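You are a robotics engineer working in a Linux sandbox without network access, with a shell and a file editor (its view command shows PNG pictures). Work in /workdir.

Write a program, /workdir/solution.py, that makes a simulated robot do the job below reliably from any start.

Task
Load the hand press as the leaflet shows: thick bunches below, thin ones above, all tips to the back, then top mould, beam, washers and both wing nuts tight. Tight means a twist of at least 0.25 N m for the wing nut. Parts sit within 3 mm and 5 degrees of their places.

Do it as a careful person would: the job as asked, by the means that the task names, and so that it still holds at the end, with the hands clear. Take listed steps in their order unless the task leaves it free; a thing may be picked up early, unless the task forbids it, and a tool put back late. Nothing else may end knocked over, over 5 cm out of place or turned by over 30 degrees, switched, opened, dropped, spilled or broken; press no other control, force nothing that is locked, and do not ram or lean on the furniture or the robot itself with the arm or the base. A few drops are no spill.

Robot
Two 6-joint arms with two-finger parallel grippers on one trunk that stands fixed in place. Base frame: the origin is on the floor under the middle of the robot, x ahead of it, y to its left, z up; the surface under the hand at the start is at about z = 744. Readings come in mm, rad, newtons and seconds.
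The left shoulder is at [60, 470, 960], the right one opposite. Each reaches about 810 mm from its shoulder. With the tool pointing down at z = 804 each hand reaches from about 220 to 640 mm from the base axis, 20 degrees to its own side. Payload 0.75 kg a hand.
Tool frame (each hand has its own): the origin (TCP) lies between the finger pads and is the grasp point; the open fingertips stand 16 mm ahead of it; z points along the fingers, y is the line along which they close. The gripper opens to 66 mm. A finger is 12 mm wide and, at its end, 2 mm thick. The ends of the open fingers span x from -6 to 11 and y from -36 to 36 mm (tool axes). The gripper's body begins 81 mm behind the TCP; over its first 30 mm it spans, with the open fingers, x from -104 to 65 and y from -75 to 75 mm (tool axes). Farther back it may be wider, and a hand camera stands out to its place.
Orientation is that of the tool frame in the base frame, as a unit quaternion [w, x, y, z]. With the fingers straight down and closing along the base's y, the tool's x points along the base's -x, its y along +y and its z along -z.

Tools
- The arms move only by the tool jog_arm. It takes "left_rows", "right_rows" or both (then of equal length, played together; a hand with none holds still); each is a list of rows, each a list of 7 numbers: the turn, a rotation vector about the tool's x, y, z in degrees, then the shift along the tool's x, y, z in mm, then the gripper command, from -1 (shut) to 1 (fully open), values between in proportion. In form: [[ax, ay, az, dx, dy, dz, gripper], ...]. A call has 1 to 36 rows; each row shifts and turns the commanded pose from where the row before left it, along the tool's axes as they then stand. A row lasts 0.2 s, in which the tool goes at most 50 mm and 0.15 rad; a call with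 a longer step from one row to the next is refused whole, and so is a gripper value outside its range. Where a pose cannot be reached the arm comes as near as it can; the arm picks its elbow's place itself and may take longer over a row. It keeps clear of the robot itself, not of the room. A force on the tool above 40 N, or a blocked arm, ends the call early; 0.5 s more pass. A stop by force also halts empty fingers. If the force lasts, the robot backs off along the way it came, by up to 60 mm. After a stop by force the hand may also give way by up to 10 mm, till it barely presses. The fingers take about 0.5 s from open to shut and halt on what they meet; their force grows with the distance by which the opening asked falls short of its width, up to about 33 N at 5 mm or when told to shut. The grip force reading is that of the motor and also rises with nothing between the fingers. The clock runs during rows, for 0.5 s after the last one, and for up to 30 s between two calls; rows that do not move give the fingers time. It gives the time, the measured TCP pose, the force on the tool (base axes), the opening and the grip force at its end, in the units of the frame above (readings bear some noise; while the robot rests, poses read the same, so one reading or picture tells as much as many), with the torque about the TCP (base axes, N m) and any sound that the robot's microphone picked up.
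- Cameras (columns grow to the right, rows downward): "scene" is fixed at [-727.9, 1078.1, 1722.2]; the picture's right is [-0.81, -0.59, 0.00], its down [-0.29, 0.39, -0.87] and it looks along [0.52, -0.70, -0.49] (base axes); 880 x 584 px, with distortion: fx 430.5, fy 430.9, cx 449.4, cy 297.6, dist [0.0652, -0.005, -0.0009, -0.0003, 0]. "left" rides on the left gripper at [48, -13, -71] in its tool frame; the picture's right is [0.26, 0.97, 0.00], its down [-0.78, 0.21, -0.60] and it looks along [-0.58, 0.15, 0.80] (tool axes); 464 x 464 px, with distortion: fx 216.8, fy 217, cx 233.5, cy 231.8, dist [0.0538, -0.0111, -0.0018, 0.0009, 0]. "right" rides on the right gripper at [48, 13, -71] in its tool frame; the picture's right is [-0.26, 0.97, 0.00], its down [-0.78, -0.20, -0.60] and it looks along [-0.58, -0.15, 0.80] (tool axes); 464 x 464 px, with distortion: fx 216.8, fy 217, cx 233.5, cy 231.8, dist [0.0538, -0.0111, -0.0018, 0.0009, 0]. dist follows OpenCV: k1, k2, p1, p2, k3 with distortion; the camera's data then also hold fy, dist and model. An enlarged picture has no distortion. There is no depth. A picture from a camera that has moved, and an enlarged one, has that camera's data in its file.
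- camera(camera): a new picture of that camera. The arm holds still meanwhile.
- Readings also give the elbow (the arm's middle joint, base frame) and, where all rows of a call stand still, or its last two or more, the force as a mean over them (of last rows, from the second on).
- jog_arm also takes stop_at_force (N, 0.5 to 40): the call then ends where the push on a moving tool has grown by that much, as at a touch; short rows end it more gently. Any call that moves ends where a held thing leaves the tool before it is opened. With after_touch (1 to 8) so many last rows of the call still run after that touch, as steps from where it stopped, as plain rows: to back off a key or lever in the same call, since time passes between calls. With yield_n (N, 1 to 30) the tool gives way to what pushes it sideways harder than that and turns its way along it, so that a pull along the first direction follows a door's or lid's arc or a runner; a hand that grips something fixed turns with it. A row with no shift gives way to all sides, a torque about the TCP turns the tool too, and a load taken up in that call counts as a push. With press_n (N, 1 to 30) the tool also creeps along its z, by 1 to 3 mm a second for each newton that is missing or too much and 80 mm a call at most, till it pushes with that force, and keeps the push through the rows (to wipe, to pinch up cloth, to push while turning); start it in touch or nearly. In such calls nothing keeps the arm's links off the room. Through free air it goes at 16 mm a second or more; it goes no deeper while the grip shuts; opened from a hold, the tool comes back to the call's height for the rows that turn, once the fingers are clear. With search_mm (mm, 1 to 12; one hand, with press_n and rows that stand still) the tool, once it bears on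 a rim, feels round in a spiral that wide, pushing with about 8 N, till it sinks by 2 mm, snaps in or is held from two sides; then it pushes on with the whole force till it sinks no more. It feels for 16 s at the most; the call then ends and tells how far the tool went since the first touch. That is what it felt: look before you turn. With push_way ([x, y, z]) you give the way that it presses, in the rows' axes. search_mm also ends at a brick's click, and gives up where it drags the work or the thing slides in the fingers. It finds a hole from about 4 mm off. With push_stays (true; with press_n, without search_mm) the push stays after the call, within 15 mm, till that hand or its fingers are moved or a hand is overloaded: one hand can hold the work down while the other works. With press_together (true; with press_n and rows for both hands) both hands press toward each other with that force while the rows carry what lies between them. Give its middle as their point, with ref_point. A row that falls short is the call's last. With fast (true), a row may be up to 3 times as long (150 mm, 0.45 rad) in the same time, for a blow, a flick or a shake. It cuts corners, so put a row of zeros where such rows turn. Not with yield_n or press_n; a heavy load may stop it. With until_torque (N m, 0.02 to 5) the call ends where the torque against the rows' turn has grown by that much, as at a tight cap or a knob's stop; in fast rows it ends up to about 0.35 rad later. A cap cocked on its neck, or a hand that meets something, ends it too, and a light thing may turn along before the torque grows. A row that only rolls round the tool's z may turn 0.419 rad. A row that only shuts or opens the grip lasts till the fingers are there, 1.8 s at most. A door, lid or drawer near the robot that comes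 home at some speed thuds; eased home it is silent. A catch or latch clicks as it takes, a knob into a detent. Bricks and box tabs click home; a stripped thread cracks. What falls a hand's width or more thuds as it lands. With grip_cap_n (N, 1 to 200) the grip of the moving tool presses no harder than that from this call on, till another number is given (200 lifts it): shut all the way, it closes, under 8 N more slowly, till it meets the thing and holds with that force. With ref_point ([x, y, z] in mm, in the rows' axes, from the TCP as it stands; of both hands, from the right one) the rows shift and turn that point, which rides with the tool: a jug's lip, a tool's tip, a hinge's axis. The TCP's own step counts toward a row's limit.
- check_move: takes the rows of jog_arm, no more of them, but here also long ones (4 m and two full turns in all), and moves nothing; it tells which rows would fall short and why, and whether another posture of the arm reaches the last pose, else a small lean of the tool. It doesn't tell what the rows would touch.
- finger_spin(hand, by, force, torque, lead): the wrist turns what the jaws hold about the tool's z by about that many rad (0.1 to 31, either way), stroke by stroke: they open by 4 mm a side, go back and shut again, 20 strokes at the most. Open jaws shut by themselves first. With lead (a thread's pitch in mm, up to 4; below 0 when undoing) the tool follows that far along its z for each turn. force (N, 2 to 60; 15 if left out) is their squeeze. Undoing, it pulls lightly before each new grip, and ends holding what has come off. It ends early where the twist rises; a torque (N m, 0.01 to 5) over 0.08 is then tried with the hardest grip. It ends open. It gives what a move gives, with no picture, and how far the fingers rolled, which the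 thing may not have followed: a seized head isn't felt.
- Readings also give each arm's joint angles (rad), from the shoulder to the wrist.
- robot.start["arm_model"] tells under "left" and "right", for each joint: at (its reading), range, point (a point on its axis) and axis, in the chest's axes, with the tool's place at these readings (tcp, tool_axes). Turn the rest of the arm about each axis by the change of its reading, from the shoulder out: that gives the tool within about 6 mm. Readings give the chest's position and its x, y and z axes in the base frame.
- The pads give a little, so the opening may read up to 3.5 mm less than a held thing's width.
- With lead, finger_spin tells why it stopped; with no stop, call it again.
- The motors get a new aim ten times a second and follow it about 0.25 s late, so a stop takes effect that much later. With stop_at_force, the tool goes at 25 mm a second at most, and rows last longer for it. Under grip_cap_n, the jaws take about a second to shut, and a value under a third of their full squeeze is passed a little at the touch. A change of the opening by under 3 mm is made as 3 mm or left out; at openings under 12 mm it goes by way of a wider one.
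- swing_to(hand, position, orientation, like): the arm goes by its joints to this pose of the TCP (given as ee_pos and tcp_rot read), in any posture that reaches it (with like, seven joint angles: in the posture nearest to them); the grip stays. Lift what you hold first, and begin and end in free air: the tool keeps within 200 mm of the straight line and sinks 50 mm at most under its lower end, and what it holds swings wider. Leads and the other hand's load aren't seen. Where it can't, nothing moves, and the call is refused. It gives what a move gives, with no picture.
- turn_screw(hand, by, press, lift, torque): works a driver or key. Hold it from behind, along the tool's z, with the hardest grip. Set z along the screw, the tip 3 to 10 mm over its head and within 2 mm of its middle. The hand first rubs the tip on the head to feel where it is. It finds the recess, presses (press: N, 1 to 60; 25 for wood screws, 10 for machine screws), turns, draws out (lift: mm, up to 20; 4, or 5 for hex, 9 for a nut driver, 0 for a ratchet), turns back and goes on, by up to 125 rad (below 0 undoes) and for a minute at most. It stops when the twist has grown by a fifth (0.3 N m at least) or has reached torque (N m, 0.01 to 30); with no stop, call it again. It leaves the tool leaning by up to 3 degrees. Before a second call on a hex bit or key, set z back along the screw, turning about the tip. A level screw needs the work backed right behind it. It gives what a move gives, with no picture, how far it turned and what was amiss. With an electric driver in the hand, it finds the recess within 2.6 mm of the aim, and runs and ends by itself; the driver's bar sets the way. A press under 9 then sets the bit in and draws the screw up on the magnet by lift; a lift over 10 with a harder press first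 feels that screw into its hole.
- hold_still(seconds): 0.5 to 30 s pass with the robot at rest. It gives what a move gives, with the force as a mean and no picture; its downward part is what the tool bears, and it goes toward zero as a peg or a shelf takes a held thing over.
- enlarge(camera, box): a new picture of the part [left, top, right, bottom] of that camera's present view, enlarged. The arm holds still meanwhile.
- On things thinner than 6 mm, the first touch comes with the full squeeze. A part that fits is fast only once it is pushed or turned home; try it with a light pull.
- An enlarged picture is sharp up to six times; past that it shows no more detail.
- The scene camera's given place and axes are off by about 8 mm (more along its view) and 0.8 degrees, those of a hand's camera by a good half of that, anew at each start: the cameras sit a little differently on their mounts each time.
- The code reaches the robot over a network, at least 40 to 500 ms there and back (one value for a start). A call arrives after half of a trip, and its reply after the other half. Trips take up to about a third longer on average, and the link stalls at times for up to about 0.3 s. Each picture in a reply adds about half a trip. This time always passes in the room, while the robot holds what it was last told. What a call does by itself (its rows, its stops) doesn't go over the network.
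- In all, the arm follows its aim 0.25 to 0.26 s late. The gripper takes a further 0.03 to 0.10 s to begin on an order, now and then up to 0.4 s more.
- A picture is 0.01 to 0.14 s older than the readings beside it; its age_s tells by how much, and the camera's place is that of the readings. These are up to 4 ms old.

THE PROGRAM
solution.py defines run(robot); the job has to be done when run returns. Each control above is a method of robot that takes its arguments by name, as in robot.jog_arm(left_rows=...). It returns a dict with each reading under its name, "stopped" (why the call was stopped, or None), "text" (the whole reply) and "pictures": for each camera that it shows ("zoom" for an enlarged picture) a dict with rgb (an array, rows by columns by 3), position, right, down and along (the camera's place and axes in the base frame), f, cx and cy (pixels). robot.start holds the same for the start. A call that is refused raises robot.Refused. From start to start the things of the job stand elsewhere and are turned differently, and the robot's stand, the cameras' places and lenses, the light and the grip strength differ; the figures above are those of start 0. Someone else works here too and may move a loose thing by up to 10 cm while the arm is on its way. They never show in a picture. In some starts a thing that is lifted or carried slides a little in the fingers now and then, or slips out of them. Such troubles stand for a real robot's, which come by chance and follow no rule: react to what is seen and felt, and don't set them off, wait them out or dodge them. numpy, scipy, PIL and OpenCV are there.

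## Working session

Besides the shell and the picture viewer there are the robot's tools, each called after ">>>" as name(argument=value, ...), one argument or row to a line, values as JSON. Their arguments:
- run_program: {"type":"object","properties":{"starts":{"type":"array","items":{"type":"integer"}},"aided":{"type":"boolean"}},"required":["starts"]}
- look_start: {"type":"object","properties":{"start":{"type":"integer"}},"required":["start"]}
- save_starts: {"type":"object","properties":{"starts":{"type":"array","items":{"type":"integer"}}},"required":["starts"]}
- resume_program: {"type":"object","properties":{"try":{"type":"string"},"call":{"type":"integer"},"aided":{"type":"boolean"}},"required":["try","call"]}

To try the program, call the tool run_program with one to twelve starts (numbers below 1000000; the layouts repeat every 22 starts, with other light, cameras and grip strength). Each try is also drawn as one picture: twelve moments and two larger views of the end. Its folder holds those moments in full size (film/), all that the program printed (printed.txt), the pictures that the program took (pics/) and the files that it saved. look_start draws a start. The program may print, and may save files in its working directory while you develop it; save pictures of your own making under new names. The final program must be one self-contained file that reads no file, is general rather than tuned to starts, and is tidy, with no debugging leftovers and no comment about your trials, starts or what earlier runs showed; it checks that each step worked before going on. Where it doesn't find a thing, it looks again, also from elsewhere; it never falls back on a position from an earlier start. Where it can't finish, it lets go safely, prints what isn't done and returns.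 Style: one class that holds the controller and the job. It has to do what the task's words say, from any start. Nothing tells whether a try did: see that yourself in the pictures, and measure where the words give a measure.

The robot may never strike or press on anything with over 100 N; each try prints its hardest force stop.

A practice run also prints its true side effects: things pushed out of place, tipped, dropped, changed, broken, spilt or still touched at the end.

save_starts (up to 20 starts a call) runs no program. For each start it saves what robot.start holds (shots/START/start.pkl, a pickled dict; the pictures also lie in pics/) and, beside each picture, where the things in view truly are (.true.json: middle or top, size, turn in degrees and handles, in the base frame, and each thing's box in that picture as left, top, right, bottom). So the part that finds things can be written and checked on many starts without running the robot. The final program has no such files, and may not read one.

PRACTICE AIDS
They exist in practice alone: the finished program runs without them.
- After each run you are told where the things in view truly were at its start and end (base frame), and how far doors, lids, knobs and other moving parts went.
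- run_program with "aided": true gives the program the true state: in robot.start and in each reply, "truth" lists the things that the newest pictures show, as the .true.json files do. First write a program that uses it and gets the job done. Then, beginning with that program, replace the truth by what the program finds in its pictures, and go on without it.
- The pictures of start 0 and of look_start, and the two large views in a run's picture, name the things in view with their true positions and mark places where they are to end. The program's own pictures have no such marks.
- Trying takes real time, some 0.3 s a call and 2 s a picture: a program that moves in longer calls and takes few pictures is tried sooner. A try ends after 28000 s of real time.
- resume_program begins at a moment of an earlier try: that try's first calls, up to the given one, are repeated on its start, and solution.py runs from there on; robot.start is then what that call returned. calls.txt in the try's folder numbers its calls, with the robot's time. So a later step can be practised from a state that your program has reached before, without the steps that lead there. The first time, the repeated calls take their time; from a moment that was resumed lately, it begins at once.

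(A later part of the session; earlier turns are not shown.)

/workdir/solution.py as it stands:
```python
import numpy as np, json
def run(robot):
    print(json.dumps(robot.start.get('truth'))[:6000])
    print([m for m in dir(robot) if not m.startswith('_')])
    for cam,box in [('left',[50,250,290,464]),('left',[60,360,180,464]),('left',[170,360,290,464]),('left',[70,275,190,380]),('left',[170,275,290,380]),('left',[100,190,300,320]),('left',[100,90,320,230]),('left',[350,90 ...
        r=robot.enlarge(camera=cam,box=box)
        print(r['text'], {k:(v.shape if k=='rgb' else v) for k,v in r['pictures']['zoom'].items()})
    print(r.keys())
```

```bash
cd /workdir; ls -R runs | head -70; head -c 7000 runs/002_start0/printed.txt | tail -c 3500; cat runs/002_start0/calls.txt; python3 - <<'E'
import cv2, numpy as np, glob
fs=sorted(glob.glob('runs/002_start0/pics/*zoom*.png')+glob.glob('runs/002_start0/pics/*zoom*.jpg'))
ims=[cv2.imread(f)[::-1,::-1] for f in fs]
ims.append(ims[0]*0)
cv2.imwrite('/tmp/m.png',np.vstack([np.hstack(ims[i*4:i*4+4]) for i in range(3)]))
E
```

```text
runs:
002_start0

runs/002_start0:
calls.txt
film
film.png
pics
printed.txt
solution.py

runs/002_start0/film:
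00_0s.png
01_0s.png
02_0s.png
03_5s.png
04_5s.png
05_5s.png
06_5s.png
07_5s.png
08_5s.png
09_8s.png
10_8s.png
11_8s.png

runs/002_start0/pics:
000_left.json
000_left.png
000_right.json
000_right.png
000_scene.json
000_scene.png
001_zoom.json
001_zoom.png
002_zoom.json
002_zoom.png
003_zoom.json
003_zoom.png
004_zoom.json
004_zoom.png
005_zoom.json
005_zoom.png
006_zoom.json
006_zoom.png
007_zoom.json
007_zoom.png
008_zoom.json
008_zoom.png
010_zoom.json
010_zoom.png
011_zoom.json
011_zoom.png
012_zoom.json
012_zoom.png
ze": [30.0, 30.0, 2.0], "yaw": -86.0, "tilt": 0, "foot_top_z": [760.0, 762.0]}]
['Refused', 'start']
1.98 times; it has an f, cx and cy of its own {'position': array([ 286.4,   99.7, 1084.6]), 'right': array([-0.252 ,  0.9676,  0.0178]), 'down': array([0.7827, 0.193 , 0.5917]), 'along': array([ 0.569 ,  0.1631, -0.806 ]), 'f': 428.9, 'cx': 352.7, 'cy': 17.7, 'age_s': 0.042, 'rgb': (464, 464, 3)}
4.00 times; it has an f, cx and cy of its own {'position': array([ 286.3,   99.7, 1084.6]), 'right': array([-0.252 ,  0.9676,  0.0183]), 'down': array([0.7829, 0.1927, 0.5915]), 'along': array([ 0.5687,  0.1634, -0.8061]), 'f': 867.3, 'cx': 670.0, 'cy': -438.4, 'age_s': 0.041, 'rgb': (464, 464, 3)}
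3.94 times; it has an f, cx and cy of its own {'position': array([ 286.3,   99.7, 1084.6]), 'right': array([-0.252 ,  0.9676,  0.0183]), 'down': array([0.7829, 0.1927, 0.5915]), 'along': array([ 0.5687,  0.1634, -0.8061]), 'f': 854.0, 'cx': 245.8, 'cy': -424.6, 'age_s': 0.024, 'rgb': (464, 464, 3)}
3.97 times; it has an f, cx and cy of its own {'position': array([ 286.3,   99.7, 1084.6]), 'right': array([-0.252 ,  0.9676,  0.0183]), 'down': array([0.7829, 0.1927, 0.5915]), 'along': array([ 0.5687,  0.1634, -0.8061]), 'f': 860.8, 'cx': 633.4, 'cy': -140.3, 'age_s': 0.047, 'rgb': (464, 464, 3)}
3.89 times; it has an f, cx and cy of its own {'position': array([ 286.3,   99.7, 1084.6]), 'right': array([-0.252 ,  0.9676,  0.0183]), 'down': array([0.7829, 0.1927, 0.5915]), 'along': array([ 0.5687,  0.1634, -0.8061]), 'f': 842.8, 'cx': 245.6, 'cy': -134.2, 'age_s': 0.019, 'rgb': (464, 464, 3)}
2.35 times; it has an f, cx and cy of its own {'position': array([ 286.3,   99.7, 1084.6]), 'right': array([-0.252 ,  0.9676,  0.0183]), 'down': array([0.7829, 0.1927, 0.5915]), 'along': array([ 0.5687,  0.1634, -0.8061]), 'f': 509.7, 'cx': 308.5, 'cy': 177.9, 'age_s': 0.038, 'rgb': (464, 464, 3)}
2.14 times; it has an f, cx and cy of its own {'position': array([ 286.3,   99.7, 1084.6]), 'right': array([-0.252 ,  0.9676,  0.0183]), 'down': array([0.7829, 0.1927, 0.5915]), 'along': array([ 0.5687,  0.1634, -0.8061]), 'f': 463.5, 'cx': 280.7, 'cy': 381.6, 'age_s': 0.038, 'rgb': (464, 464, 3)}
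4.31 times; it has an f, cx and cy of its own {'position': array([ 286.3,   99.7, 1084.6]), 'right': array([-0.252 ,  0.9676,  0.0183]), 'down': array([0.7829, 0.1927, 0.5915]), 'along': array([ 0.5687,  0.1634, -0.8061]), 'f': 935.4, 'cx': -485.7, 'cy': 591.7, 'age_s': 0.027, 'rgb': (464, 464, 3)}
3.70 times; it has an f, cx and cy of its own {'position': array([ 286.3,   99.7, 1084.6]), 'right': array([-0.252 ,  0.9676,  0.0183]), 'down': array([0.7829, 0.1927, 0.5915]), 'along': array([ 0.5687,  0.1634, -0.8061]), 'f': 801.2, 'cx': -350.0, 'cy': 75.0, 'age_s': 0.036, 'rgb': (464, 464, 3)}
2.92 times; it has an f, cx and cy of its own {'position': array([ 272.6, -133.9, 1084.4]), 'right': array([ 0.2524,  0.9676, -0.0139]), 'down': array([ 0.7829, -0.1958,  0.5906]), 'along': array([ 0.5688, -0.1598, -0.8069]), 'f': 634.0, 'cx': 299.5, 'cy': 352.0, 'age_s': 0.026, 'rgb': (464, 464, 3)}
3.12 times; it has an f, cx and cy of its own {'position': array([ 272.6, -133.9, 1084.4]), 'right': array([ 0.2524,  0.9676, -0.0139]), 'down': array([ 0.7829, -0.1958,  0.5906]), 'along': array([ 0.5688, -0.1598, -0.8069]), 'f': 676.3, 'cx': 166.3, 'cy': 98.5, 'age_s': 0.038, 'rgb': (464, 464, 3)}
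dict_keys(['stopped', 'text', '3.12 times; it has an f, cx and cy of its own', 'truth', 'pictures'])
1 0.2 s enlarge
2 0.9 s enlarge
3 1.7 s enlarge
4 2.5 s enlarge
5 3.2 s enlarge
6 4.0 s enlarge
7 4.7 s enlarge
8 5.4 s enlarge
9 6.2 s enlarge
10 6.8 s enlarge
11 7.6 s enlarge
```

View /tmp/m.png

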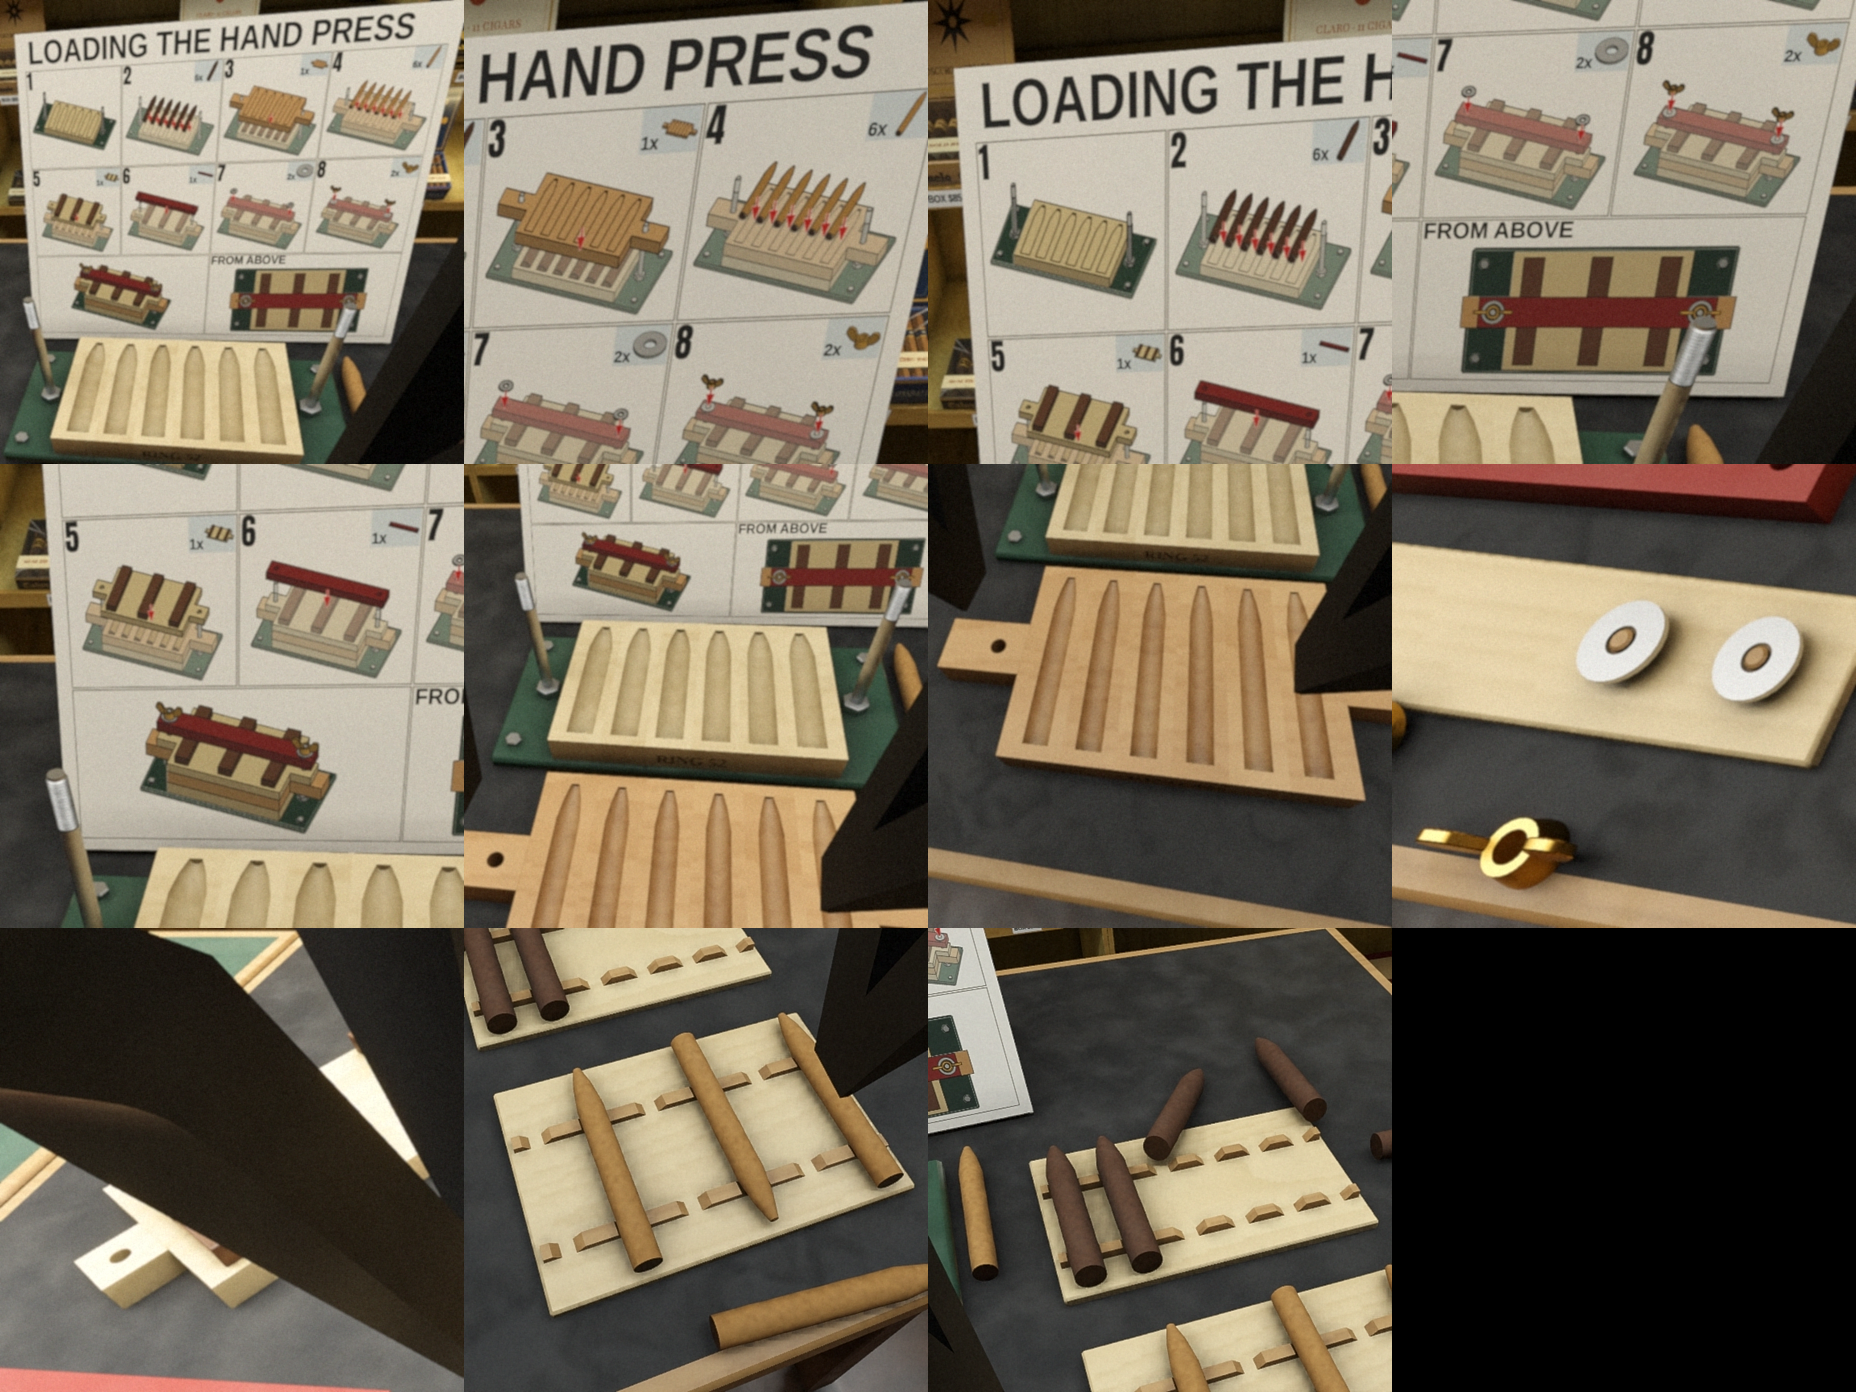

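```bash
mkdir -p /workdir/dev; cd /workdir/dev; cat > base0.py <<'E'
import numpy as np, pickle, time, cv2
from scipy.spatial.transform import Rotation as Rot
def quat_R(q): return Rot.from_quat([q[1],q[2],q[3],q[0]]).as_matrix()
def R_quat(R):
    q=Rot.from_matrix(R).as_quat(); return [float(q[3]),float(q[0]),float(q[1]),float(q[2])]
def rv(v): return Rot.from_rotvec(v).as_matrix()
def Rx(d): return rv([np.radians(d),0,0])
def Ry(d): return rv([0,np.radians(d),0])
def Rz(d): return rv([0,0,np.radians(d)])
DOWN=np.diag([-1.,1,-1])
class B:
    def __init__(s,robot):
        s.r=robot; s.last=dict(robot.start); s.log=[('start',{},robot.start)]; s.grip={'left':1,'right':1}
    def call(s,name,**k):
        t=time.time(); r=getattr(s.r,name)(**k); r['wall']=time.time()-t
        s.last.update(r); s.log.append((name,k,dict(s.last,pictures=r.get('pictures',{})))); return r
    def pose(s,h): return np.array(s.last[h+'_ee_pos']),quat_R(s.last[h+'_tcp_rot'])
    def rows(s,h,p0,R0,p1,R1,step=40,ang=0.13):
        w=Rot.from_matrix(R0.T@R1).as_rotvec(); d=np.array(p1,float)-p0
        n=int(max(1,np.ceil(np.linalg.norm(d)/step),np.ceil(np.linalg.norm(w)/ang)))
        out=[]
        for i in range(n):
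            R=R0@rv(w*i/n)
            out.append([*map(float,np.degrees(w/n)),*map(float,R.T@d/n),s.grip[h]])
        return out
    def go(s,h,p,R,step=40,**k):
        rows=s.rows(h,*s.pose(h),p,R,step)
        for i in range(0,len(rows),36): r=s.call('jog_arm',**{h+'_rows':rows[i:i+36]},**k)
        return r
    def show(s,h,tag=''):
        L=s.last; print(tag,L['clock'],L[h+'_ee_pos'],L[h+'_tcp_rot'],'F',L[h+'_wrist_force'],'T',L[h+'_ft_torque'],'o',L[h+'_opening'],L[h+'_grasp_force'],L[h+'_joint angles'],L['stopped'],'w%.1f'%L.get('wall',0))
    def save(s): pickle.dump(s.log,open('log.pkl','wb'))
E
cat > e1.py <<'E'
def run(robot):
    b=B(robot); h='left'
    r=b.call('jog_arm',left_rows=[[0,0,0,0,0,0,1]]); print(r['text'], r.keys(), r.get('pictures',{}).keys())
    for i in range(3):
        b.call('jog_arm',left_rows=[[0,0,0,0,0,0,1]]); b.show(h,'zero')
    for i in range(3):
        b.call('jog_arm',left_rows=[[0,0,0,-40,0,0,1]]); b.show(h,'x40')
    for i in range(3):
        b.call('jog_arm',left_rows=[[0,0,0,0,0,0,1]]); b.show(h,'zero')
    for i in range(8):
        b.call('jog_arm',left_rows=[[0,0,0,0,1,0,1]]); b.show(h,'y1')
    for i in range(8):
        b.call('jog_arm',left_rows=[[0,0,0,0,0,1,1]]); b.show(h,'z1')
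    for i in range(8):
        b.call('jog_arm',left_rows=[[0,0,0,0,0,-1,1]]); b.show(h,'z-1')
    b.call('jog_arm',left_rows=[[0,0,8,0,45,0,1]]*3); b.show(h,'rot+shift')
    r=b.call('check_move',left_rows=[[0,0,0,-400,0,0,1]]); print(r['text'])
    r=b.call('swing_to',hand='left',position=[500,300,1000],orientation=R_quat(Rz(-20)@Ry(-36)@DOWN@Rz(160))); print(r['text']); b.show(h,'swing')
    r=b.call('camera',camera='left'); print(r['text'],r['wall'])
    r=b.call('enlarge',camera='left',box=[0,0,464,464]); print(r['text'],r['wall'],{k:v for k,v in r['pictures']['zoom'].items() if k!='rgb'})
    r=b.call('camera',camera='scene'); print(r['wall'])
    r=b.call('hold_still',seconds=1); print(r['text'],r['wall'])
    b.save()
E
cat base0.py e1.py > ../solution.py
```

```text
(no output)
```

>>> run_program(
  starts=[0],
)

```text
start 0: the program ran to its end; ended at 51 s after 41 calls; force stops 0; side effects: none; picture: runs/003_start0/film.png
truly, at the start (base frame, mm): middle mould middle [436.0, 110.0, 757.0], turned -85.0 degrees; top mould middle [639.0, 539.0, 761.0], turned 154.0 degrees; press beam middle [425.0, 524.0, 754.0], turned -84.0 degrees; thick bunch middle [613.0, -118.0, 762.0], turned 4.0 degrees; thick bunch middle [616.0, -154.0, 762.0], turned 4.0 degrees; thick bunch middle [517.0, -421.0, 754.0], turned -53.0 degrees; thick bunch middle [631.0, -416.0, 754.0], turned -88.0 degrees; thick bunch middle [708.0, -216.0, 759.0], turned -28.0 degrees; thick bunch middle [734.0, -312.0, 758.0], turned 2.0 degrees; thin bunch middle [643.0, -55.0, 752.0], turned 3.0 degrees; thin bunch middle [436.0, -166.0, 760.0], turned 4.0 degrees; thin bunch middle [332.0, -258.0, 752.0], turned -92.0 degrees; thin bunch middle [441.0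, -238.0, 760.0], turned -176.0 degrees; thin bunch middle [390.0, -428.0, 752.0], turned -83.0 degrees; thin bunch middle [445.0, -310.0, 760.0], turned 4.0 degrees; press washer middle [358.0, 411.0, 761.0], turned -86.0 degrees
truly, at the end (base frame, mm): middle mould middle [436.0, 110.0, 757.0], turned -85.0 degrees; top mould middle [639.0, 539.0, 761.0], turned 154.0 degrees; press beam middle [425.0, 524.0, 754.0], turned -84.0 degrees; thick bunch middle [613.0, -118.0, 762.0], turned 4.0 degrees; thick bunch middle [616.0, -154.0, 762.0], turned 4.0 degrees; thick bunch middle [517.0, -421.0, 754.0], turned -53.0 degrees; thick bunch middle [631.0, -416.0, 754.0], turned -88.0 degrees; thick bunch middle [708.0, -216.0, 759.0], turned -28.0 degrees; thick bunch middle [734.0, -312.0, 758.0], turned 2.0 degrees; thin bunch middle [643.0, -55.0, 752.0], turned 3.0 degrees; thin bunch middle [436.0, -166.0, 760.0], turned 4.0 degrees; thin bunch middle [332.0, -258.0, 752.0], turned -92.0 degrees; thin bunch middle [441.0, -238.0, 760.0], turned -176.0 degrees; thin bunch middle [390.0, -428.0, 752.0], turned -83.0 degrees; thin bunch middle [445.0, -310.0, 760.0], turned 4.0 degrees; press washer middle [358.0, 411.0, 761.0], turned -86.0 degrees
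[453.4, 119.1, 1004.0] [-0.013, 0.002, 1.0, 0.011] F [-6.9, 6.5, -8.0] T [-0.23, -0.22, 0.02] o 66.0 0.1 [0.728, 0.698, 0.0, 0.698, 0.0, 1.78, 0.724] None w0.6
rot+shift 42.9 [475.9, 254.4, 1005.2] [-0.016, 0.204, 0.979, 0.004] F [18.4, -10.4, 3.9] T [0.21, 0.24, 0.02] o 66.0 0.2 [0.478, 0.415, 0.0, 1.176, 0.0, 1.585, 0.065] None w1.2
left hand would fall short: row 1 (row 1: the arm is stretched; short by 319.0 mm and 0.0 rad; no clear posture reaches the last pose from here)
clock: 46.7
left_ee_pos: [499.5, 297.9, 986.7]
left_tcp_rot: [0.103, 0.955, 0.004, 0.277]
left_wrist_force: [13.0, -5.2, 0.1]
left_ft_torque: [0.0, 0.33, 0.09]
left_opening: 66.0
left_grasp_force: 0.1
left_joint angles: [0.38, 0.061, 0.0, 1.864, -0.028, 0.616, -2.737]
left_elbow: [131.9, 441.0, 1255.9]
right_ee_pos: [319.5, -148.2, 1013.3]
right_tcp_rot: [-0.005, -0.003, 1.0, -0.006]
right_wrist_force: [1.4, 1.2, 0.6]
right_ft_torque: [-0.09, -0.13, -0.01]
right_opening: 66.0
right_grasp_force: 0.1
right_joint angles: [0.89, 0.201, 0.0, 1.468, 0.002, 1.491, 0.885]
right_elbow: [134.1, -378.0, 1242.1]
chest position: [0.2, 0.1, 959.9]
chest axes: [[1.0, 0.0, 0.0], [0.0, 1.0, 0.0], [0.0, 0.0, 1.0]]
swing 46.7 [499.5, 297.9, 986.7] [0.103, 0.955, 0.004, 0.277] F [13.0, -5.2, 0.1] T [0.0, 0.33, 0.09] o 66.0 0.1 [0.38, 0.061, 0.0, 1.864, -0.028, 0.616, -2.737] None w1.7
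taken 1.1501574516296387
1.04 times; it has an f, cx and cy of its own 0.6995358467102051 {'position': array([ 502.9,  327.2, 1069. ]), 'right': array([ 0.1681, -0.93  ,  0.327 ]), 'down': array([-0.9833, -0.1344,  0.1231]), 'along': array([-0.0706, -0.3423, -0.9369]), 'f': 226.4, 'cx': 233.9, 'cy': 230.5, 'age_s': 0.048}
1.2519080638885498
clock: 50.9
left_ee_pos: [499.4, 297.9, 986.6]
left_tcp_rot: [0.103, 0.955, 0.004, 0.277]
left_wrist_force: [13.6, -5.8, 0.1]
left_mean force: [13.48, -5.59, 0.7]
left_ft_torque: [-0.02, 0.36, 0.05]
left_opening: 66.0
left_grasp_force: 0.1
left_joint angles: [0.38, 0.061, 0.0, 1.866, -0.028, 0.616, -2.737]
left_elbow: [131.9, 441.0, 1255.9]
right_ee_pos: [319.5, -148.2, 1013.3]
right_tcp_rot: [-0.005, -0.003, 1.0, -0.006]
right_wrist_force: [0.4, 1.3, 1.0]
right_mean force: [0.5, 1.08, 0.6]
right_ft_torque: [-0.12, -0.08, 0.0]
right_opening: 66.0
right_grasp_force: 0.0
right_joint angles: [0.89, 0.201, 0.0, 1.468, 0.002, 1.491, 0.885]
right_elbow: [134.1, -378.0, 1242.1]
chest position: [0.2, 0.1, 959.9]
chest axes: [[1.0, 0.0, 0.0], [0.0, 1.0, 0.0], [0.0, 0.0, 1.0]] 1.1084601879119873
```

```bash
cd /workdir; cat runs/003*/printed.txt | head -52; ls runs/003*/ runs/003*/pics
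```

```text
clock: 1.0
left_ee_pos: [334.3, 112.8, 1012.4]
left_tcp_rot: [-0.005, 0.002, 1.0, 0.008]
left_wrist_force: [-3.0, 3.6, -1.8]
left_mean force: [-2.95, 4.23, -2.02]
left_ft_torque: [-0.23, -0.27, -0.02]
left_opening: 66.0
left_grasp_force: 0.1
left_joint angles: [0.916, 0.333, 0.0, 1.279, 0.0, 1.55, 0.911]
left_elbow: [153.9, 348.2, 1224.2]
right_ee_pos: [319.5, -148.2, 1013.3]
right_tcp_rot: [-0.005, -0.002, 1.0, -0.006]
right_wrist_force: [1.0, 2.1, 1.4]
right_mean force: [1.5, 1.8, 0.66]
right_ft_torque: [-0.13, -0.09, 0.01]
right_opening: 66.0
right_grasp_force: 0.0
right_joint angles: [0.892, 0.201, 0.0, 1.468, 0.002, 1.491, 0.887]
right_elbow: [134.1, -378.0, 1242.1]
left joints allow a turn about the tool's z of: [3.84, -2.094]
chest position: [0.2, 0.1, 959.9]
chest axes: [[1.0, 0.0, 0.0], [0.0, 1.0, 0.0], [0.0, 0.0, 1.0]] dict_keys(['stopped', 'text', 'clock', 'left_ee_pos', 'left_tcp_rot', 'left_wrist_force', 'left_mean force', 'left_ft_torque', 'left_opening', 'left_grasp_force', 'left_joint angles', 'left_elbow', 'right_ee_pos', 'right_tcp_rot', 'right_wrist_force', 'right_mean force', 'right_ft_torque', 'right_opening', 'right_grasp_force', 'right_joint angles', 'right_elbow', "left joints allow a turn about the tool's z of", 'chest position', 'chest axes', 'pictures', 'wall']) dict_keys([])
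zero 2.2 [334.3, 112.8, 1012.4] [-0.005, 0.002, 1.0, 0.008] F [-2.6, 4.9, -3.5] T [-0.24, -0.24, -0.02] o 66.0 0.0 [0.916, 0.333, 0.0, 1.279, 0.0, 1.55, 0.911] None w0.6
zero 3.4 [334.3, 112.8, 1012.4] [-0.005, 0.002, 1.0, 0.008] F [-3.1, 4.3, -2.6] T [-0.22, -0.23, -0.03] o 66.0 0.1 [0.916, 0.333, 0.0, 1.278, 0.0, 1.55, 0.911] None w0.5
zero 4.5 [334.3, 112.8, 1012.4] [-0.005, 0.002, 1.0, 0.008] F [-3.1, 4.0, -2.8] T [-0.24, -0.2, 0.04] o 66.0 0.0 [0.916, 0.333, 0.0, 1.278, 0.0, 1.55, 0.911] None w0.5
x40 5.7 [373.3, 115.8, 1012.8] [-0.006, -0.002, 1.0, 0.008] F [-10.6, 12.3, -6.4] T [-0.24, -0.15, 0.02] o 66.0 0.1 [0.846, 0.421, 0.0, 1.14, 0.0, 1.602, 0.848] None w0.6
x40 6.9 [413.7, 116.7, 1012.3] [-0.007, -0.002, 1.0, 0.008] F [-13.3, 15.2, -6.9] T [-0.22, -0.1, 0.0] o 66.0 0.1 [0.785, 0.539, 0.0, 0.948, 0.0, 1.677, 0.789] None w1.0
x40 8.1 [453.2, 115.0, 1012.4] [-0.009, -0.002, 1.0, 0.008] F [-16.3, 15.4, -6.8] T [-0.14, -0.07, 0.04] o 66.0 0.2 [0.735, 0.714, 0.0, 0.641, 0.0, 1.812, 0.737] None w0.6
zero 9.3 [454.2, 114.2, 1013.9] [-0.007, -0.001, 1.0, 0.007] F [-19.2, 17.6, -9.0] T [-0.25, -0.22, -0.01] o 66.0 0.0 [0.733, 0.721, 0.0, 0.623, 0.0, 1.819, 0.735] None w0.6
zero 10.5 [454.2, 114.2, 1013.9] [-0.007, -0.001, 1.0, 0.007] F [-19.3, 17.0, -8.3] T [-0.22, -0.22, -0.01] o 66.0 0.2 [0.733, 0.721, 0.0, 0.623, 0.0, 1.819, 0.735] None w0.6
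zero 11.7 [454.2, 114.2, 1013.9] [-0.007, -0.001, 1.0, 0.007] F [-19.2, 17.8, -8.3] T [-0.19, -0.23, 0.01] o 66.0 0.1 [0.733, 0.721, 0.0, 0.623, 0.0, 1.819, 0.735] None w0.5
y1 12.9 [454.3, 114.2, 1013.9] [-0.007, 0.0, 1.0, 0.007] F [-11.6, 11.2, -4.9] T [-0.08, -0.07, 0.01] o 66.0 0.1 [0.733, 0.721, 0.0, 0.623, 0.0, 1.819, 0.733] None w0.9
y1 14.2 [454.5, 114.1, 1011.0] [-0.009, 0.0, 1.0, 0.008] F [11.0, -10.6, 7.2] T [0.22, 0.21, 0.02] o 66.0 0.2 [0.733, 0.723, 0.0, 0.63, 0.0, 1.813, 0.733] None w0.6
y1 15.3 [454.2, 114.6, 1007.4] [-0.011, 0.001, 1.0, 0.011] F [15.1, -13.1, 7.0] T [0.18, 0.21, 0.06] o 66.0 0.1 [0.733, 0.723, 0.0, 0.641, 0.0, 1.808, 0.731] None w0.5
y1 16.5 [454.2, 114.7, 1007.3] [-0.011, 0.001, 1.0, 0.011] F [15.1, -14.6, 7.1] T [0.21, 0.23, 0.03] o 66.0 0.2 [0.733, 0.723, 0.0, 0.641, 0.0, 1.808, 0.731] None w0.5
y1 17.7 [453.8, 115.0, 1006.8] [-0.012, 0.002, 1.0, 0.011] F [15.5, -14.1, 6.8] T [0.2, 0.25, 0.02] o 66.0 0.1 [0.733, 0.723, 0.0, 0.642, 0.0, 1.808, 0.73] None w0.5
y1 18.9 [453.8, 115.6, 1001.1] [-0.015, 0.002, 1.0, 0.014] F [23.3, -20.4, 6.5] T [0.17, 0.25, 0.05] o 66.0 0.0 [0.733, 0.723, 0.0, 0.661, 0.0, 1.798, 0.728] None w1.0
y1 20.5 [454.4, 116.9, 1000.7] [-0.015, 0.002, 1.0, 0.013] F [17.9, -16.2, 3.4] T [0.04, 0.1, 0.0] o 66.0 0.1 [0.73, 0.719, 0.0, 0.674, 0.0, 1.791, 0.726] None w0.8
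y1 21.7 [454.4, 116.9, 1000.7] [-0.015, 0.002, 1.0, 0.013] F [11.6, -10.7, -0.1] T [-0.12, -0.05, 0.0] o 66.0 0.0 [0.73, 0.717, 0.0, 0.674, 0.0, 1.791, 0.726] None w0.5
z1 22.9 [454.2, 117.6, 1000.1] [-0.015, 0.002, 1.0, 0.013] F [20.2, -18.3, 6.0] T [0.14, 0.22, 0.04] o 66.0 0.0 [0.73, 0.712, 0.0, 0.686, 0.0, 1.784, 0.724] None w0.5
z1 24.1 [454.1, 117.8, 998.6] [-0.016, 0.002, 1.0, 0.014] F [23.3, -20.7, 6.3] T [0.2, 0.26, -0.02] o 66.0 0.0 [0.73, 0.712, 0.0, 0.691, 0.0, 1.78, 0.724] None w0.9
z1 25.3 [454.0, 117.9, 998.6] [-0.016, 0.002, 1.0, 0.014] F [9.9, -9.5, -0.2] T [0.04, 0.12, -0.04] o 66.0 0.1 [0.73, 0.71, 0.0, 0.693, 0.0, 1.778, 0.724] None w0.6
z1 26.5 [454.4, 117.5, 998.1] [-0.015, 0.002, 1.0, 0.013] F [22.0, -19.1, 7.1] T [0.2, 0.25, 0.03] o 66.0 0.1 [0.73, 0.712, 0.0, 0.695, 0.0, 1.775, 0.724] None w0.6
z1 27.7 [454.6, 117.7, 996.4] [-0.015, 0.002, 1.0, 0.013] F [23.5, -22.0, 7.4] T [0.17, 0.31, 0.01] o 66.0 0.2 [0.73, 0.71, 0.0, 0.702, 0.0, 1.77, 0.724] None w0.5
z1 29.0 [454.5, 117.6, 994.8] [-0.015, 0.002, 1.0, 0.013] F [23.4, -20.6, 6.5] T [0.19, 0.26, 0.04] o 66.0 0.0 [0.73, 0.709, 0.0, 0.71, 0.0, 1.763, 0.724] None w0.6
z1 30.2 [454.4, 117.8, 993.4] [-0.015, 0.002, 1.0, 0.013] F [23.7, -21.0, 7.5] T [0.18, 0.28, -0.03] o 66.0 0.1 [0.73, 0.705, 0.0, 0.721, 0.0, 1.756, 0.724] None w0.9
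z1 31.5 [454.1, 118.3, 992.2] [-0.015, 0.002, 1.0, 0.013] F [22.9, -20.1, 6.5] T [0.19, 0.28, 0.03] o 66.0 0.1 [0.73, 0.703, 0.0, 0.73, 0.0, 1.749, 0.724] None w0.6
z-1 32.6 [454.2, 118.4, 992.6] [-0.015, 0.002, 1.0, 0.013] F [21.2, -19.1, 4.8] T [0.06, 0.15, 0.03] o 66.0 0.1 [0.728, 0.702, 0.0, 0.73, 0.0, 1.749, 0.724] None w0.5
z-1 33.9 [454.0, 118.7, 992.6] [-0.015, 0.002, 1.0, 0.014] F [9.0, -8.2, -2.4] T [-0.27, -0.18, 0.03] o 66.0 0.0 [0.728, 0.702, 0.0, 0.731, 0.0, 1.751, 0.724] None w0.6
z-1 35.1 [453.5, 118.9, 994.4] [-0.016, 0.002, 1.0, 0.014] F [-2.6, 2.3, -7.7] T [-0.26, -0.21, 0.03] o 66.0 0.1 [0.728, 0.7, 0.0, 0.726, 0.0, 1.758, 0.724] None w0.6
z-1 36.4 [453.5, 118.9, 994.5] [-0.016, 0.002, 1.0, 0.014] F [2.2, -2.9, -4.8] T [-0.26, -0.19, -0.03] o 66.0 0.0 [0.728, 0.7, 0.0, 0.726, 0.0, 1.758, 0.724] None w0.9
z-1 37.6 [453.1, 119.3, 995.4] [-0.016, 0.002, 1.0, 0.015] F [-1.9, 1.7, -7.0] T [-0.23, -0.2, -0.01] o 66.0 0.0 [0.728, 0.7, 0.0, 0.724, 0.0, 1.761, 0.724] None w0.6
runs/003_start0/:
calls.txt
film
film.png
log.pkl
pics
printed.txt
solution.py

runs/003_start0/pics:
000_left.json
000_left.png
000_right.json
000_right.png
000_scene.json
000_scene.png
046_left.json
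046_left.png
047_zoom.json
047_zoom.png
048_scene.json
048_scene.png
```

```bash
cd /workdir/dev; cat > kin0.py <<'E'
class Kin:
    """Forward and inverse kinematics of one arm, from the robot's own description of it."""
    USED=[0,1,3,4,5,6]
    def __init__(s,model,chest):
        u=s.USED
        s.q0=np.array(model['at'])[u]; s.lim=np.array(model['range'])[u]
        s.pt=np.array(model['point'])[u]+chest; ax=np.array(model['axis'])[u]
        s.ax=ax/np.linalg.norm(ax,axis=1)[:,None]
        s.tcp=np.array(model['tcp'])+chest
        U,_,V=np.linalg.svd(np.array(model['tool_axes']).T); s.R0=U@V
        s.K=[np.array([[0,-a[2],a[1]],[a[2],0,-a[0]],[-a[1],a[0],0]]) for a in s.ax]
        s.K2=[k@k for k in s.K]
    def chain(s,q):
        R=np.eye(3); t=np.zeros(3); P=np.zeros((6,3)); A=np.zeros((6,3))
        for i in range(6):
            P[i]=R@s.pt[i]+t; A[i]=R@s.ax[i]; d=q[i]-s.q0[i]
            R=R@(np.eye(3)+np.sin(d)*s.K[i]+(1-np.cos(d))*s.K2[i]); t=P[i]-R@s.pt[i]
        return R@s.tcp+t,R@s.R0,P,A
    def fk(s,q): return s.chain(q)[:2]
    def jac(s,q):
        p,R,P,A=s.chain(q); return p,R,np.vstack([np.cross(A,p-P).T,A.T])
    def ik(s,p,R,q,n=40):
        q=np.array(q,float)
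        for _ in range(n):
            p0,R0,J=s.jac(q); e=np.r_[p-p0,200*Rot.from_matrix(R@R0.T).as_rotvec()]; J[3:]*=200
            if np.linalg.norm(e)<1e-3: break
            dq=np.linalg.solve(J.T@J+np.eye(6),J.T@e); q+=dq*min(1,0.3/np.abs(dq).max())
        return q,np.linalg.norm(e)
E
cat > a1.py <<'E'
exec(open('base0.py').read()); exec(open('kin0.py').read())
np.set_printoptions(precision=2,suppress=True,linewidth=200)
log=pickle.load(open('../runs/003_start0/log.pkl','rb'))
st=log[0][2]; k=Kin(st['arm_model']['left'],np.array([0,0,960.]))
p,R=k.fk(k.q0); print(p,st['left_ee_pos'])
for n,a,r in log[1:36]:
    if n!='jog_arm': continue
    for row in a['left_rows']:
        p=p+R@np.array(row[3:6]); R=R@rv(np.radians(row[:3]))
    q=np.array(r['left_joint angles'])[k.USED]
    qc,_=k.ik(p,R,q)
    pp,_,J=k.jac(q)
    tau=J.T@np.r_[np.array(r['left_wrist_force'])/1000,r['left_ft_torque']]
    print(row[3:6],'dp',np.array(r['left_ee_pos'])-p,'dq',(qc-q)*1000,'tau',tau)
E
python3 a1.py
```

```text
[ 334.2  112.9 1012.4] [334.3, 112.8, 1012.4]
[0, 0, 0] dp [ 0.1 -0.1  0. ] dq [ 0.12 -0.51 -0.72 -0.17 -0.32  0.59] tau [ 0.1   0.22  1.18 -0.04  0.58 -0.02]
[0, 0, 0] dp [ 0.1 -0.1  0. ] dq [ 0.12 -0.51 -0.72 -0.17 -0.32  0.59] tau [-0.4   0.95  1.86 -0.23  0.74 -0.02]
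[0, 0, 0] dp [ 0.1 -0.1  0. ] dq [ 0.12 -0.51  0.28 -0.17 -0.32  0.59] tau [-0.04  0.58  1.58 -0.08  0.73 -0.03]
[0, 0, 0] dp [ 0.1 -0.1  0. ] dq [ 0.12 -0.51  0.28 -0.17 -0.32  0.59] tau [-0.03  0.68  1.59 -0.01  0.69  0.04]
[-40, 0, 0] dp [-0.9   3.04  0.83] dq [  4.08  10.3  -14.12  -1.42   1.21  -2.48] tau [-0.12  1.89  4.81  0.    2.94  0.02]
[-40, 0, 0] dp [-0.49  4.09  0.75] dq [  5.94  13.38 -20.2   -2.55   3.11  -2.84] tau [-0.68  2.17  5.32 -0.18  3.77 -0.  ]
[-40, 0, 0] dp [-0.99  2.53  1.28] dq [  3.03   8.31 -11.39  -3.62  -3.8   -4.3 ] tau [-0.3   2.28  4.85 -0.05  4.3   0.04]
[0, 0, 0] dp [0.01 1.73 2.78] dq [  5.03   1.31   6.61  -3.62 -10.8   -2.3 ] tau [-0.11  3.05  5.71 -0.01  4.83 -0.01]
[0, 0, 0] dp [0.01 1.73 2.78] dq [  5.03   1.31   6.61  -3.62 -10.8   -2.3 ] tau [ 0.16  2.71  5.48  0.07  4.79 -0.01]
[0, 0, 0] dp [0.01 1.73 2.78] dq [  5.03   1.31   6.61  -3.62 -10.8   -2.3 ] tau [-0.21  2.7   5.56 -0.09  4.89  0.01]
[0, 1, 0] dp [0.1  0.73 2.77] dq [  3.65  -3.7   15.72  -3.64 -14.9   -1.68] tau [-0.31  1.63  3.44 -0.1   3.09  0.01]
[0, 1, 0] dp [ 0.3  -0.37 -0.15] dq [  2.26 -10.62  17.64  -3.67 -12.91  -3.06] tau [ 0.26 -2.75 -3.83  0.07 -2.71  0.02]
[0, 1, 0] dp [-0.   -0.87 -3.76] dq [  0.86 -15.44  15.37  -3.69 -11.82  -2.45] tau [-0.25 -2.49 -4.5  -0.08 -3.67  0.06]
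[0, 1, 0] dp [-0.01 -1.77 -3.88] dq [ -0.53 -20.18  23.92  -3.71 -15.64  -3.83] tau [ 0.37 -2.46 -4.63  0.14 -3.84  0.03]
[0, 1, 0] dp [-0.41 -2.46 -4.39] dq [ -1.94 -24.84  31.31  -3.74 -19.38  -4.23] tau [ 0.04 -2.3  -4.53  0.03 -3.82  0.02]
[0, 1, 0] dp [ -0.42  -2.86 -10.11] dq [ -3.34 -29.42  20.54  -3.76 -13.04  -3.62] tau [-0.28 -1.85 -6.02 -0.05 -5.83  0.05]
[0, 1, 0] dp [  0.18  -2.56 -10.52] dq [ -1.75 -29.92  15.63  -3.78  -9.62  -3.02] tau [ 0.07 -0.73 -4.41  0.06 -4.69 -0.  ]
[0, 1, 0] dp [  0.18  -3.56 -10.54] dq [ -3.16 -32.35  23.57  -3.81 -13.13  -4.43] tau [ 0.13  0.58 -2.39  0.1  -3.27 -0.  ]
[0, 0, 1] dp [ -0.01  -2.88 -10.14] dq [ -3.17 -28.73  17.43  -3.8  -10.62  -2.42] tau [ 0.05 -1.82 -5.5   0.07 -5.13  0.04]
[0, 0, 1] dp [ -0.1   -2.69 -10.64] dq [ -3.18 -30.05  18.2   -3.8  -11.07  -2.41] tau [-0.04 -1.8  -6.14  0.01 -5.84 -0.02]
[0, 0, 1] dp [-0.19 -2.61 -9.64] dq [ -3.18 -29.34  21.9   -3.8  -13.48  -2.4 ] tau [ 0.29  0.76 -1.88  0.15 -2.62 -0.04]
[0, 0, 1] dp [ 0.22 -3.02 -9.14] dq [ -3.19 -32.59  25.52  -3.8  -14.85  -2.39] tau [-0.26 -2.34 -6.11 -0.07 -5.44  0.03]
[0, 0, 1] dp [ 0.43 -2.84 -9.84] dq [ -3.2  -31.79  24.06  -3.79 -14.19  -2.38] tau [ 0.37 -2.39 -6.68  0.22 -6.02  0.01]
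[0, 0, 1] dp [  0.34  -2.96 -10.44] dq [ -3.21 -31.96  21.53  -3.79 -11.49  -2.37] tau [-0.17 -2.04 -6.36 -0.02 -5.85  0.04]
[0, 0, 1] dp [  0.25  -2.77 -10.84] dq [ -3.22 -29.09  15.93  -3.79  -8.76  -2.37] tau [-0.05 -2.57 -6.79  0.03 -5.93 -0.03]
[0, 0, 1] dp [ -0.04  -2.29 -11.04] dq [ -3.22 -28.18  12.26  -3.78  -5.99  -2.36] tau [-0.18 -2.13 -6.37 -0.02 -5.69  0.03]
[0, 0, -1] dp [  0.05  -2.17 -11.64] dq [ -1.22 -26.09   6.93  -3.79  -1.76  -2.37] tau [ 0.05 -1.46 -5.75  0.08 -5.51  0.03]
[0, 0, -1] dp [ -0.16  -1.86 -12.64] dq [ -1.21 -24.96   0.53  -3.79   0.51  -2.37] tau [ 0.04  1.35 -1.55  0.1  -2.76  0.03]
[0, 0, -1] dp [ -0.67  -1.64 -11.84] dq [ -1.2  -21.79   0.06  -3.79  -2.19  -2.38] tau [-0.02  3.61  2.43  0.05  0.3   0.03]
[0, 0, -1] dp [ -0.68  -1.62 -12.74] dq [ -1.19 -20.59  -5.48  -3.8    2.15  -2.39] tau [ 0.4   2.34  0.51  0.21 -1.07 -0.03]
[0, 0, -1] dp [ -1.09  -1.21 -12.84] dq [ -1.18 -19.34  -9.1   -3.8    3.52  -2.4 ] tau [ 0.01  3.3   2.11  0.04  0.15 -0.01]
[0, 0, -1] dp [ -0.8   -1.39 -10.34] dq [ -1.18 -18.05  -2.8   -3.8    0.94  -2.41] tau [-0.31  3.42  2.33 -0.04  0.33  0.02]
[0, 0, -1] dp [ -1.31  -1.28 -10.14] dq [ -1.17 -16.73  -5.58  -3.8    0.38  -2.42] tau [-0.23  3.63  2.8  -0.04  0.72 -0.01]
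[0, 0, -1] dp [-0.82 -1.36 -7.24] dq [ -1.16 -13.35  -0.44  -3.81  -2.13  -2.43] tau [-0.16  3.48  3.39 -0.03  1.52  0.02]
[0, 45, 0] dp [ 2.51  1.2  -7.84] dq [  8.5  -20.88   5.19  -8.35  -1.57  -1.95] tau [ 0.34 -0.57 -5.18  0.08 -3.88  0.02]
```

```bash
cd /workdir; python3 - <<'E'
import cv2, numpy as np
a=cv2.imread('runs/003_start0/pics/046_left.png');b=cv2.imread('runs/003_start0/pics/047_zoom.png')
cv2.imwrite('/tmp/m.png',cv2.resize(np.hstack([a,b]),None,fx=1.5,fy=1.5,interpolation=cv2.INTER_CUBIC))
E
```

```text
(no output)
```

View /tmp/m.png

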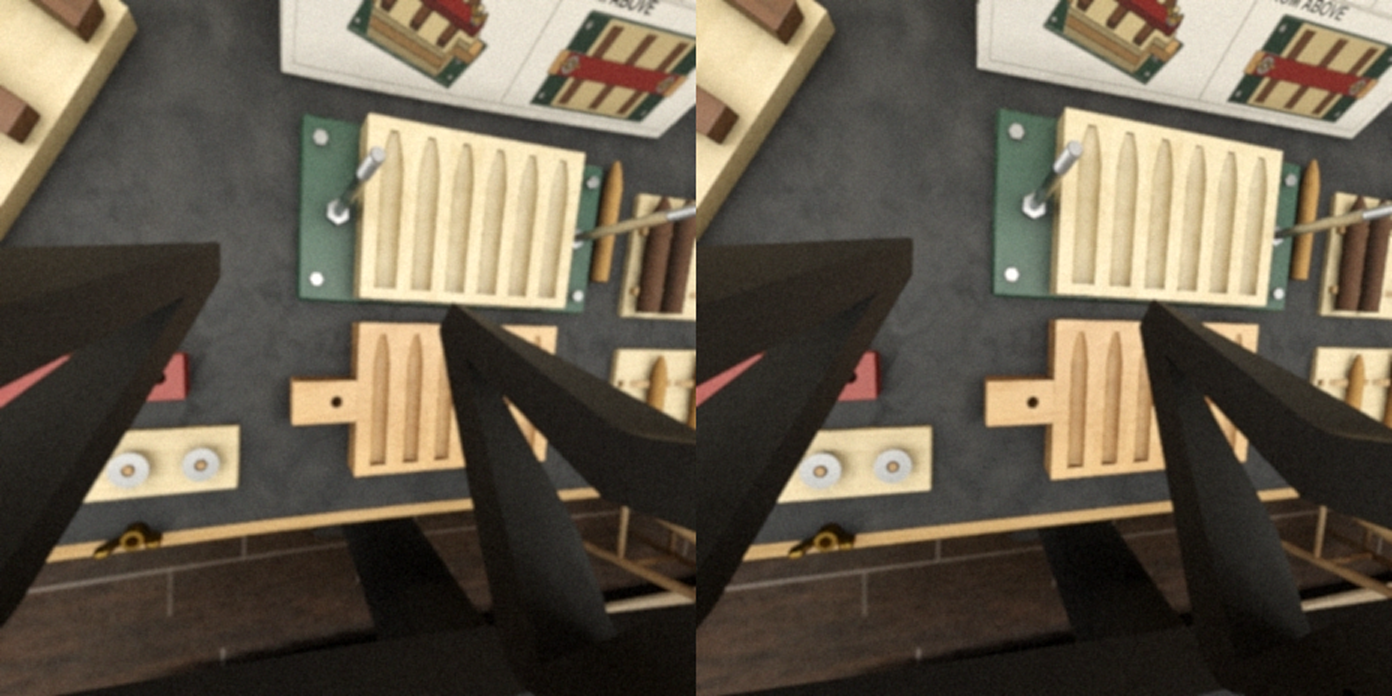

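```bash
cd /workdir/dev; cat > a2.py <<'E'
exec(open('base0.py').read()); exec(open('kin0.py').read())
np.set_printoptions(precision=2,suppress=True,linewidth=200)
ims=[]
for s in range(20):
    st=pickle.load(open(f'../shots/{s}/start.pkl','rb'))
    o=[]
    for h in ['left','right']:
        c=st['pictures'][h]; p=np.array(st[h+'_ee_pos']); R=quat_R(st[h+'_tcp_rot'])
        o+=[np.round(p),np.round(R.T@(c['position']-p),1),R.T@c['along'],c['f'],c['rgb'].shape[:2]]
    if s<8: print(s,st['arm_model']['left']['point'][1],*o,st['pictures']['scene']['f'])
    ims.append(cv2.resize(st['pictures']['left']['rgb'][::-1,::-1,::-1],(348,348),interpolation=cv2.INTER_AREA))
cv2.imwrite('/tmp/m.png',np.vstack([np.hstack(ims[i*5:i*5+5]) for i in range(4)]))
m=st['arm_model']['left']; P=np.array(m['point']+[m['tcp']]); print(np.linalg.norm(np.diff(P,axis=0),axis=1))
k=Kin(m,np.array([0,0,960.])); print(*k.chain(np.zeros(6)),sep='\n')
k=Kin(st['arm_model']['right'],np.array([0,0,960.])); print(*k.chain(np.zeros(6)),sep='\n')
E
python3 a2.py
```

```text
0 [60.0, 470.0, 0.0] [ 334.  113. 1012.] [ 48.6 -12.  -71.9] [-0.58  0.15  0.8 ] 216.8 (464, 464) [ 320. -148. 1013.] [ 47.7  13.6 -70.7] [-0.58 -0.15  0.8 ] 216.8 (464, 464) 430.5
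1 [60.0, 470.0, 0.0] [ 340.   89. 1000.] [ 48.8 -12.4 -71.8] [-0.58  0.15  0.8 ] 216.8 (464, 464) [ 350. -228. 1074.] [ 47.3  13.8 -70.9] [-0.58 -0.15  0.8 ] 216.8 (464, 464) 446.8
2 [60.0, 470.0, 0.0] [328. 129. 998.] [ 48.5 -12.3 -72. ] [-0.58  0.15  0.8 ] 216.8 (464, 464) [ 348. -230. 1044.] [ 47.3  13.6 -71.3] [-0.58 -0.15  0.8 ] 216.8 (464, 464) 570.4
3 [60.0, 470.0, 0.0] [ 285.   39. 1036.] [ 48.6 -12.4 -71.6] [-0.58  0.15  0.8 ] 216.8 (464, 464) [ 299. -189. 1131.] [ 47.3  13.7 -70.8] [-0.58 -0.15  0.8 ] 216.8 (464, 464) 563.2
4 [60.0, 470.0, 0.0] [ 326.  134. 1044.] [ 48.4 -12.5 -71.5] [-0.58  0.15  0.8 ] 216.8 (464, 464) [ 314. -162. 1104.] [ 47.6  13.9 -71. ] [-0.58 -0.15  0.8 ] 216.8 (464, 464) 622.2
5 [60.0, 470.0, 0.0] [ 336.  106. 1001.] [ 48.8 -12.2 -71.8] [-0.58  0.15  0.8 ] 216.8 (464, 464) [ 313. -164. 1049.] [ 47.6  13.7 -71.4] [-0.58 -0.15  0.8 ] 216.8 (464, 464) 783.1
6 [60.0, 470.0, 0.0] [ 337.  105. 1026.] [ 48.5 -12.4 -71.9] [-0.58  0.15  0.8 ] 216.8 (464, 464) [ 260. -125. 1076.] [ 47.8  13.7 -71. ] [-0.58 -0.15  0.8 ] 216.8 (464, 464) 505.7
7 [60.0, 470.0, 0.0] [ 377.  178. 1002.] [ 48.3 -12.5 -72. ] [-0.58  0.15  0.8 ] 216.8 (464, 464) [ 366. -200. 1028.] [ 47.6  13.8 -71. ] [-0.58 -0.15  0.8 ] 216.8 (464, 464) 614.0
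[ 48.     0.   305.82 200.   100.03 104.72  95.01]
[ 119.48  469.96 1759.73]
[[ 1.  0. -0.]
 [-0.  1. -0.]
 [ 0.  0.  1.]]
[[  60.    470.    912.  ]
 [  60.    470.    960.  ]
 [ 119.56  470.   1259.97]
 [ 119.57  470.02 1459.96]
 [ 119.52  469.96 1559.99]
 [ 119.58  469.96 1664.71]]
[[ 0.  0. -1.]
 [ 0.  1.  0.]
 [ 0.  1. -0.]
 [ 0.  0. -1.]
 [ 0.  1.  0.]
 [-0.  0. -1.]]
[ 119.52 -470.05 1759.58]
[[ 1. -0. -0.]
 [ 0.  1. -0.]
 [ 0.  0.  1.]]
[[  60.   -470.    911.9 ]
 [  60.   -470.    960.  ]
 [ 119.63 -470.   1259.95]
 [ 119.54 -470.04 1459.88]
 [ 119.61 -470.03 1559.86]
 [ 119.54 -470.   1664.57]]
[[ 0.  0.  1.]
 [-0.  1.  0.]
 [-0.  1. -0.]
 [-0.  0.  1.]
 [-0.  1.  0.]
 [ 0. -0.  1.]]
```

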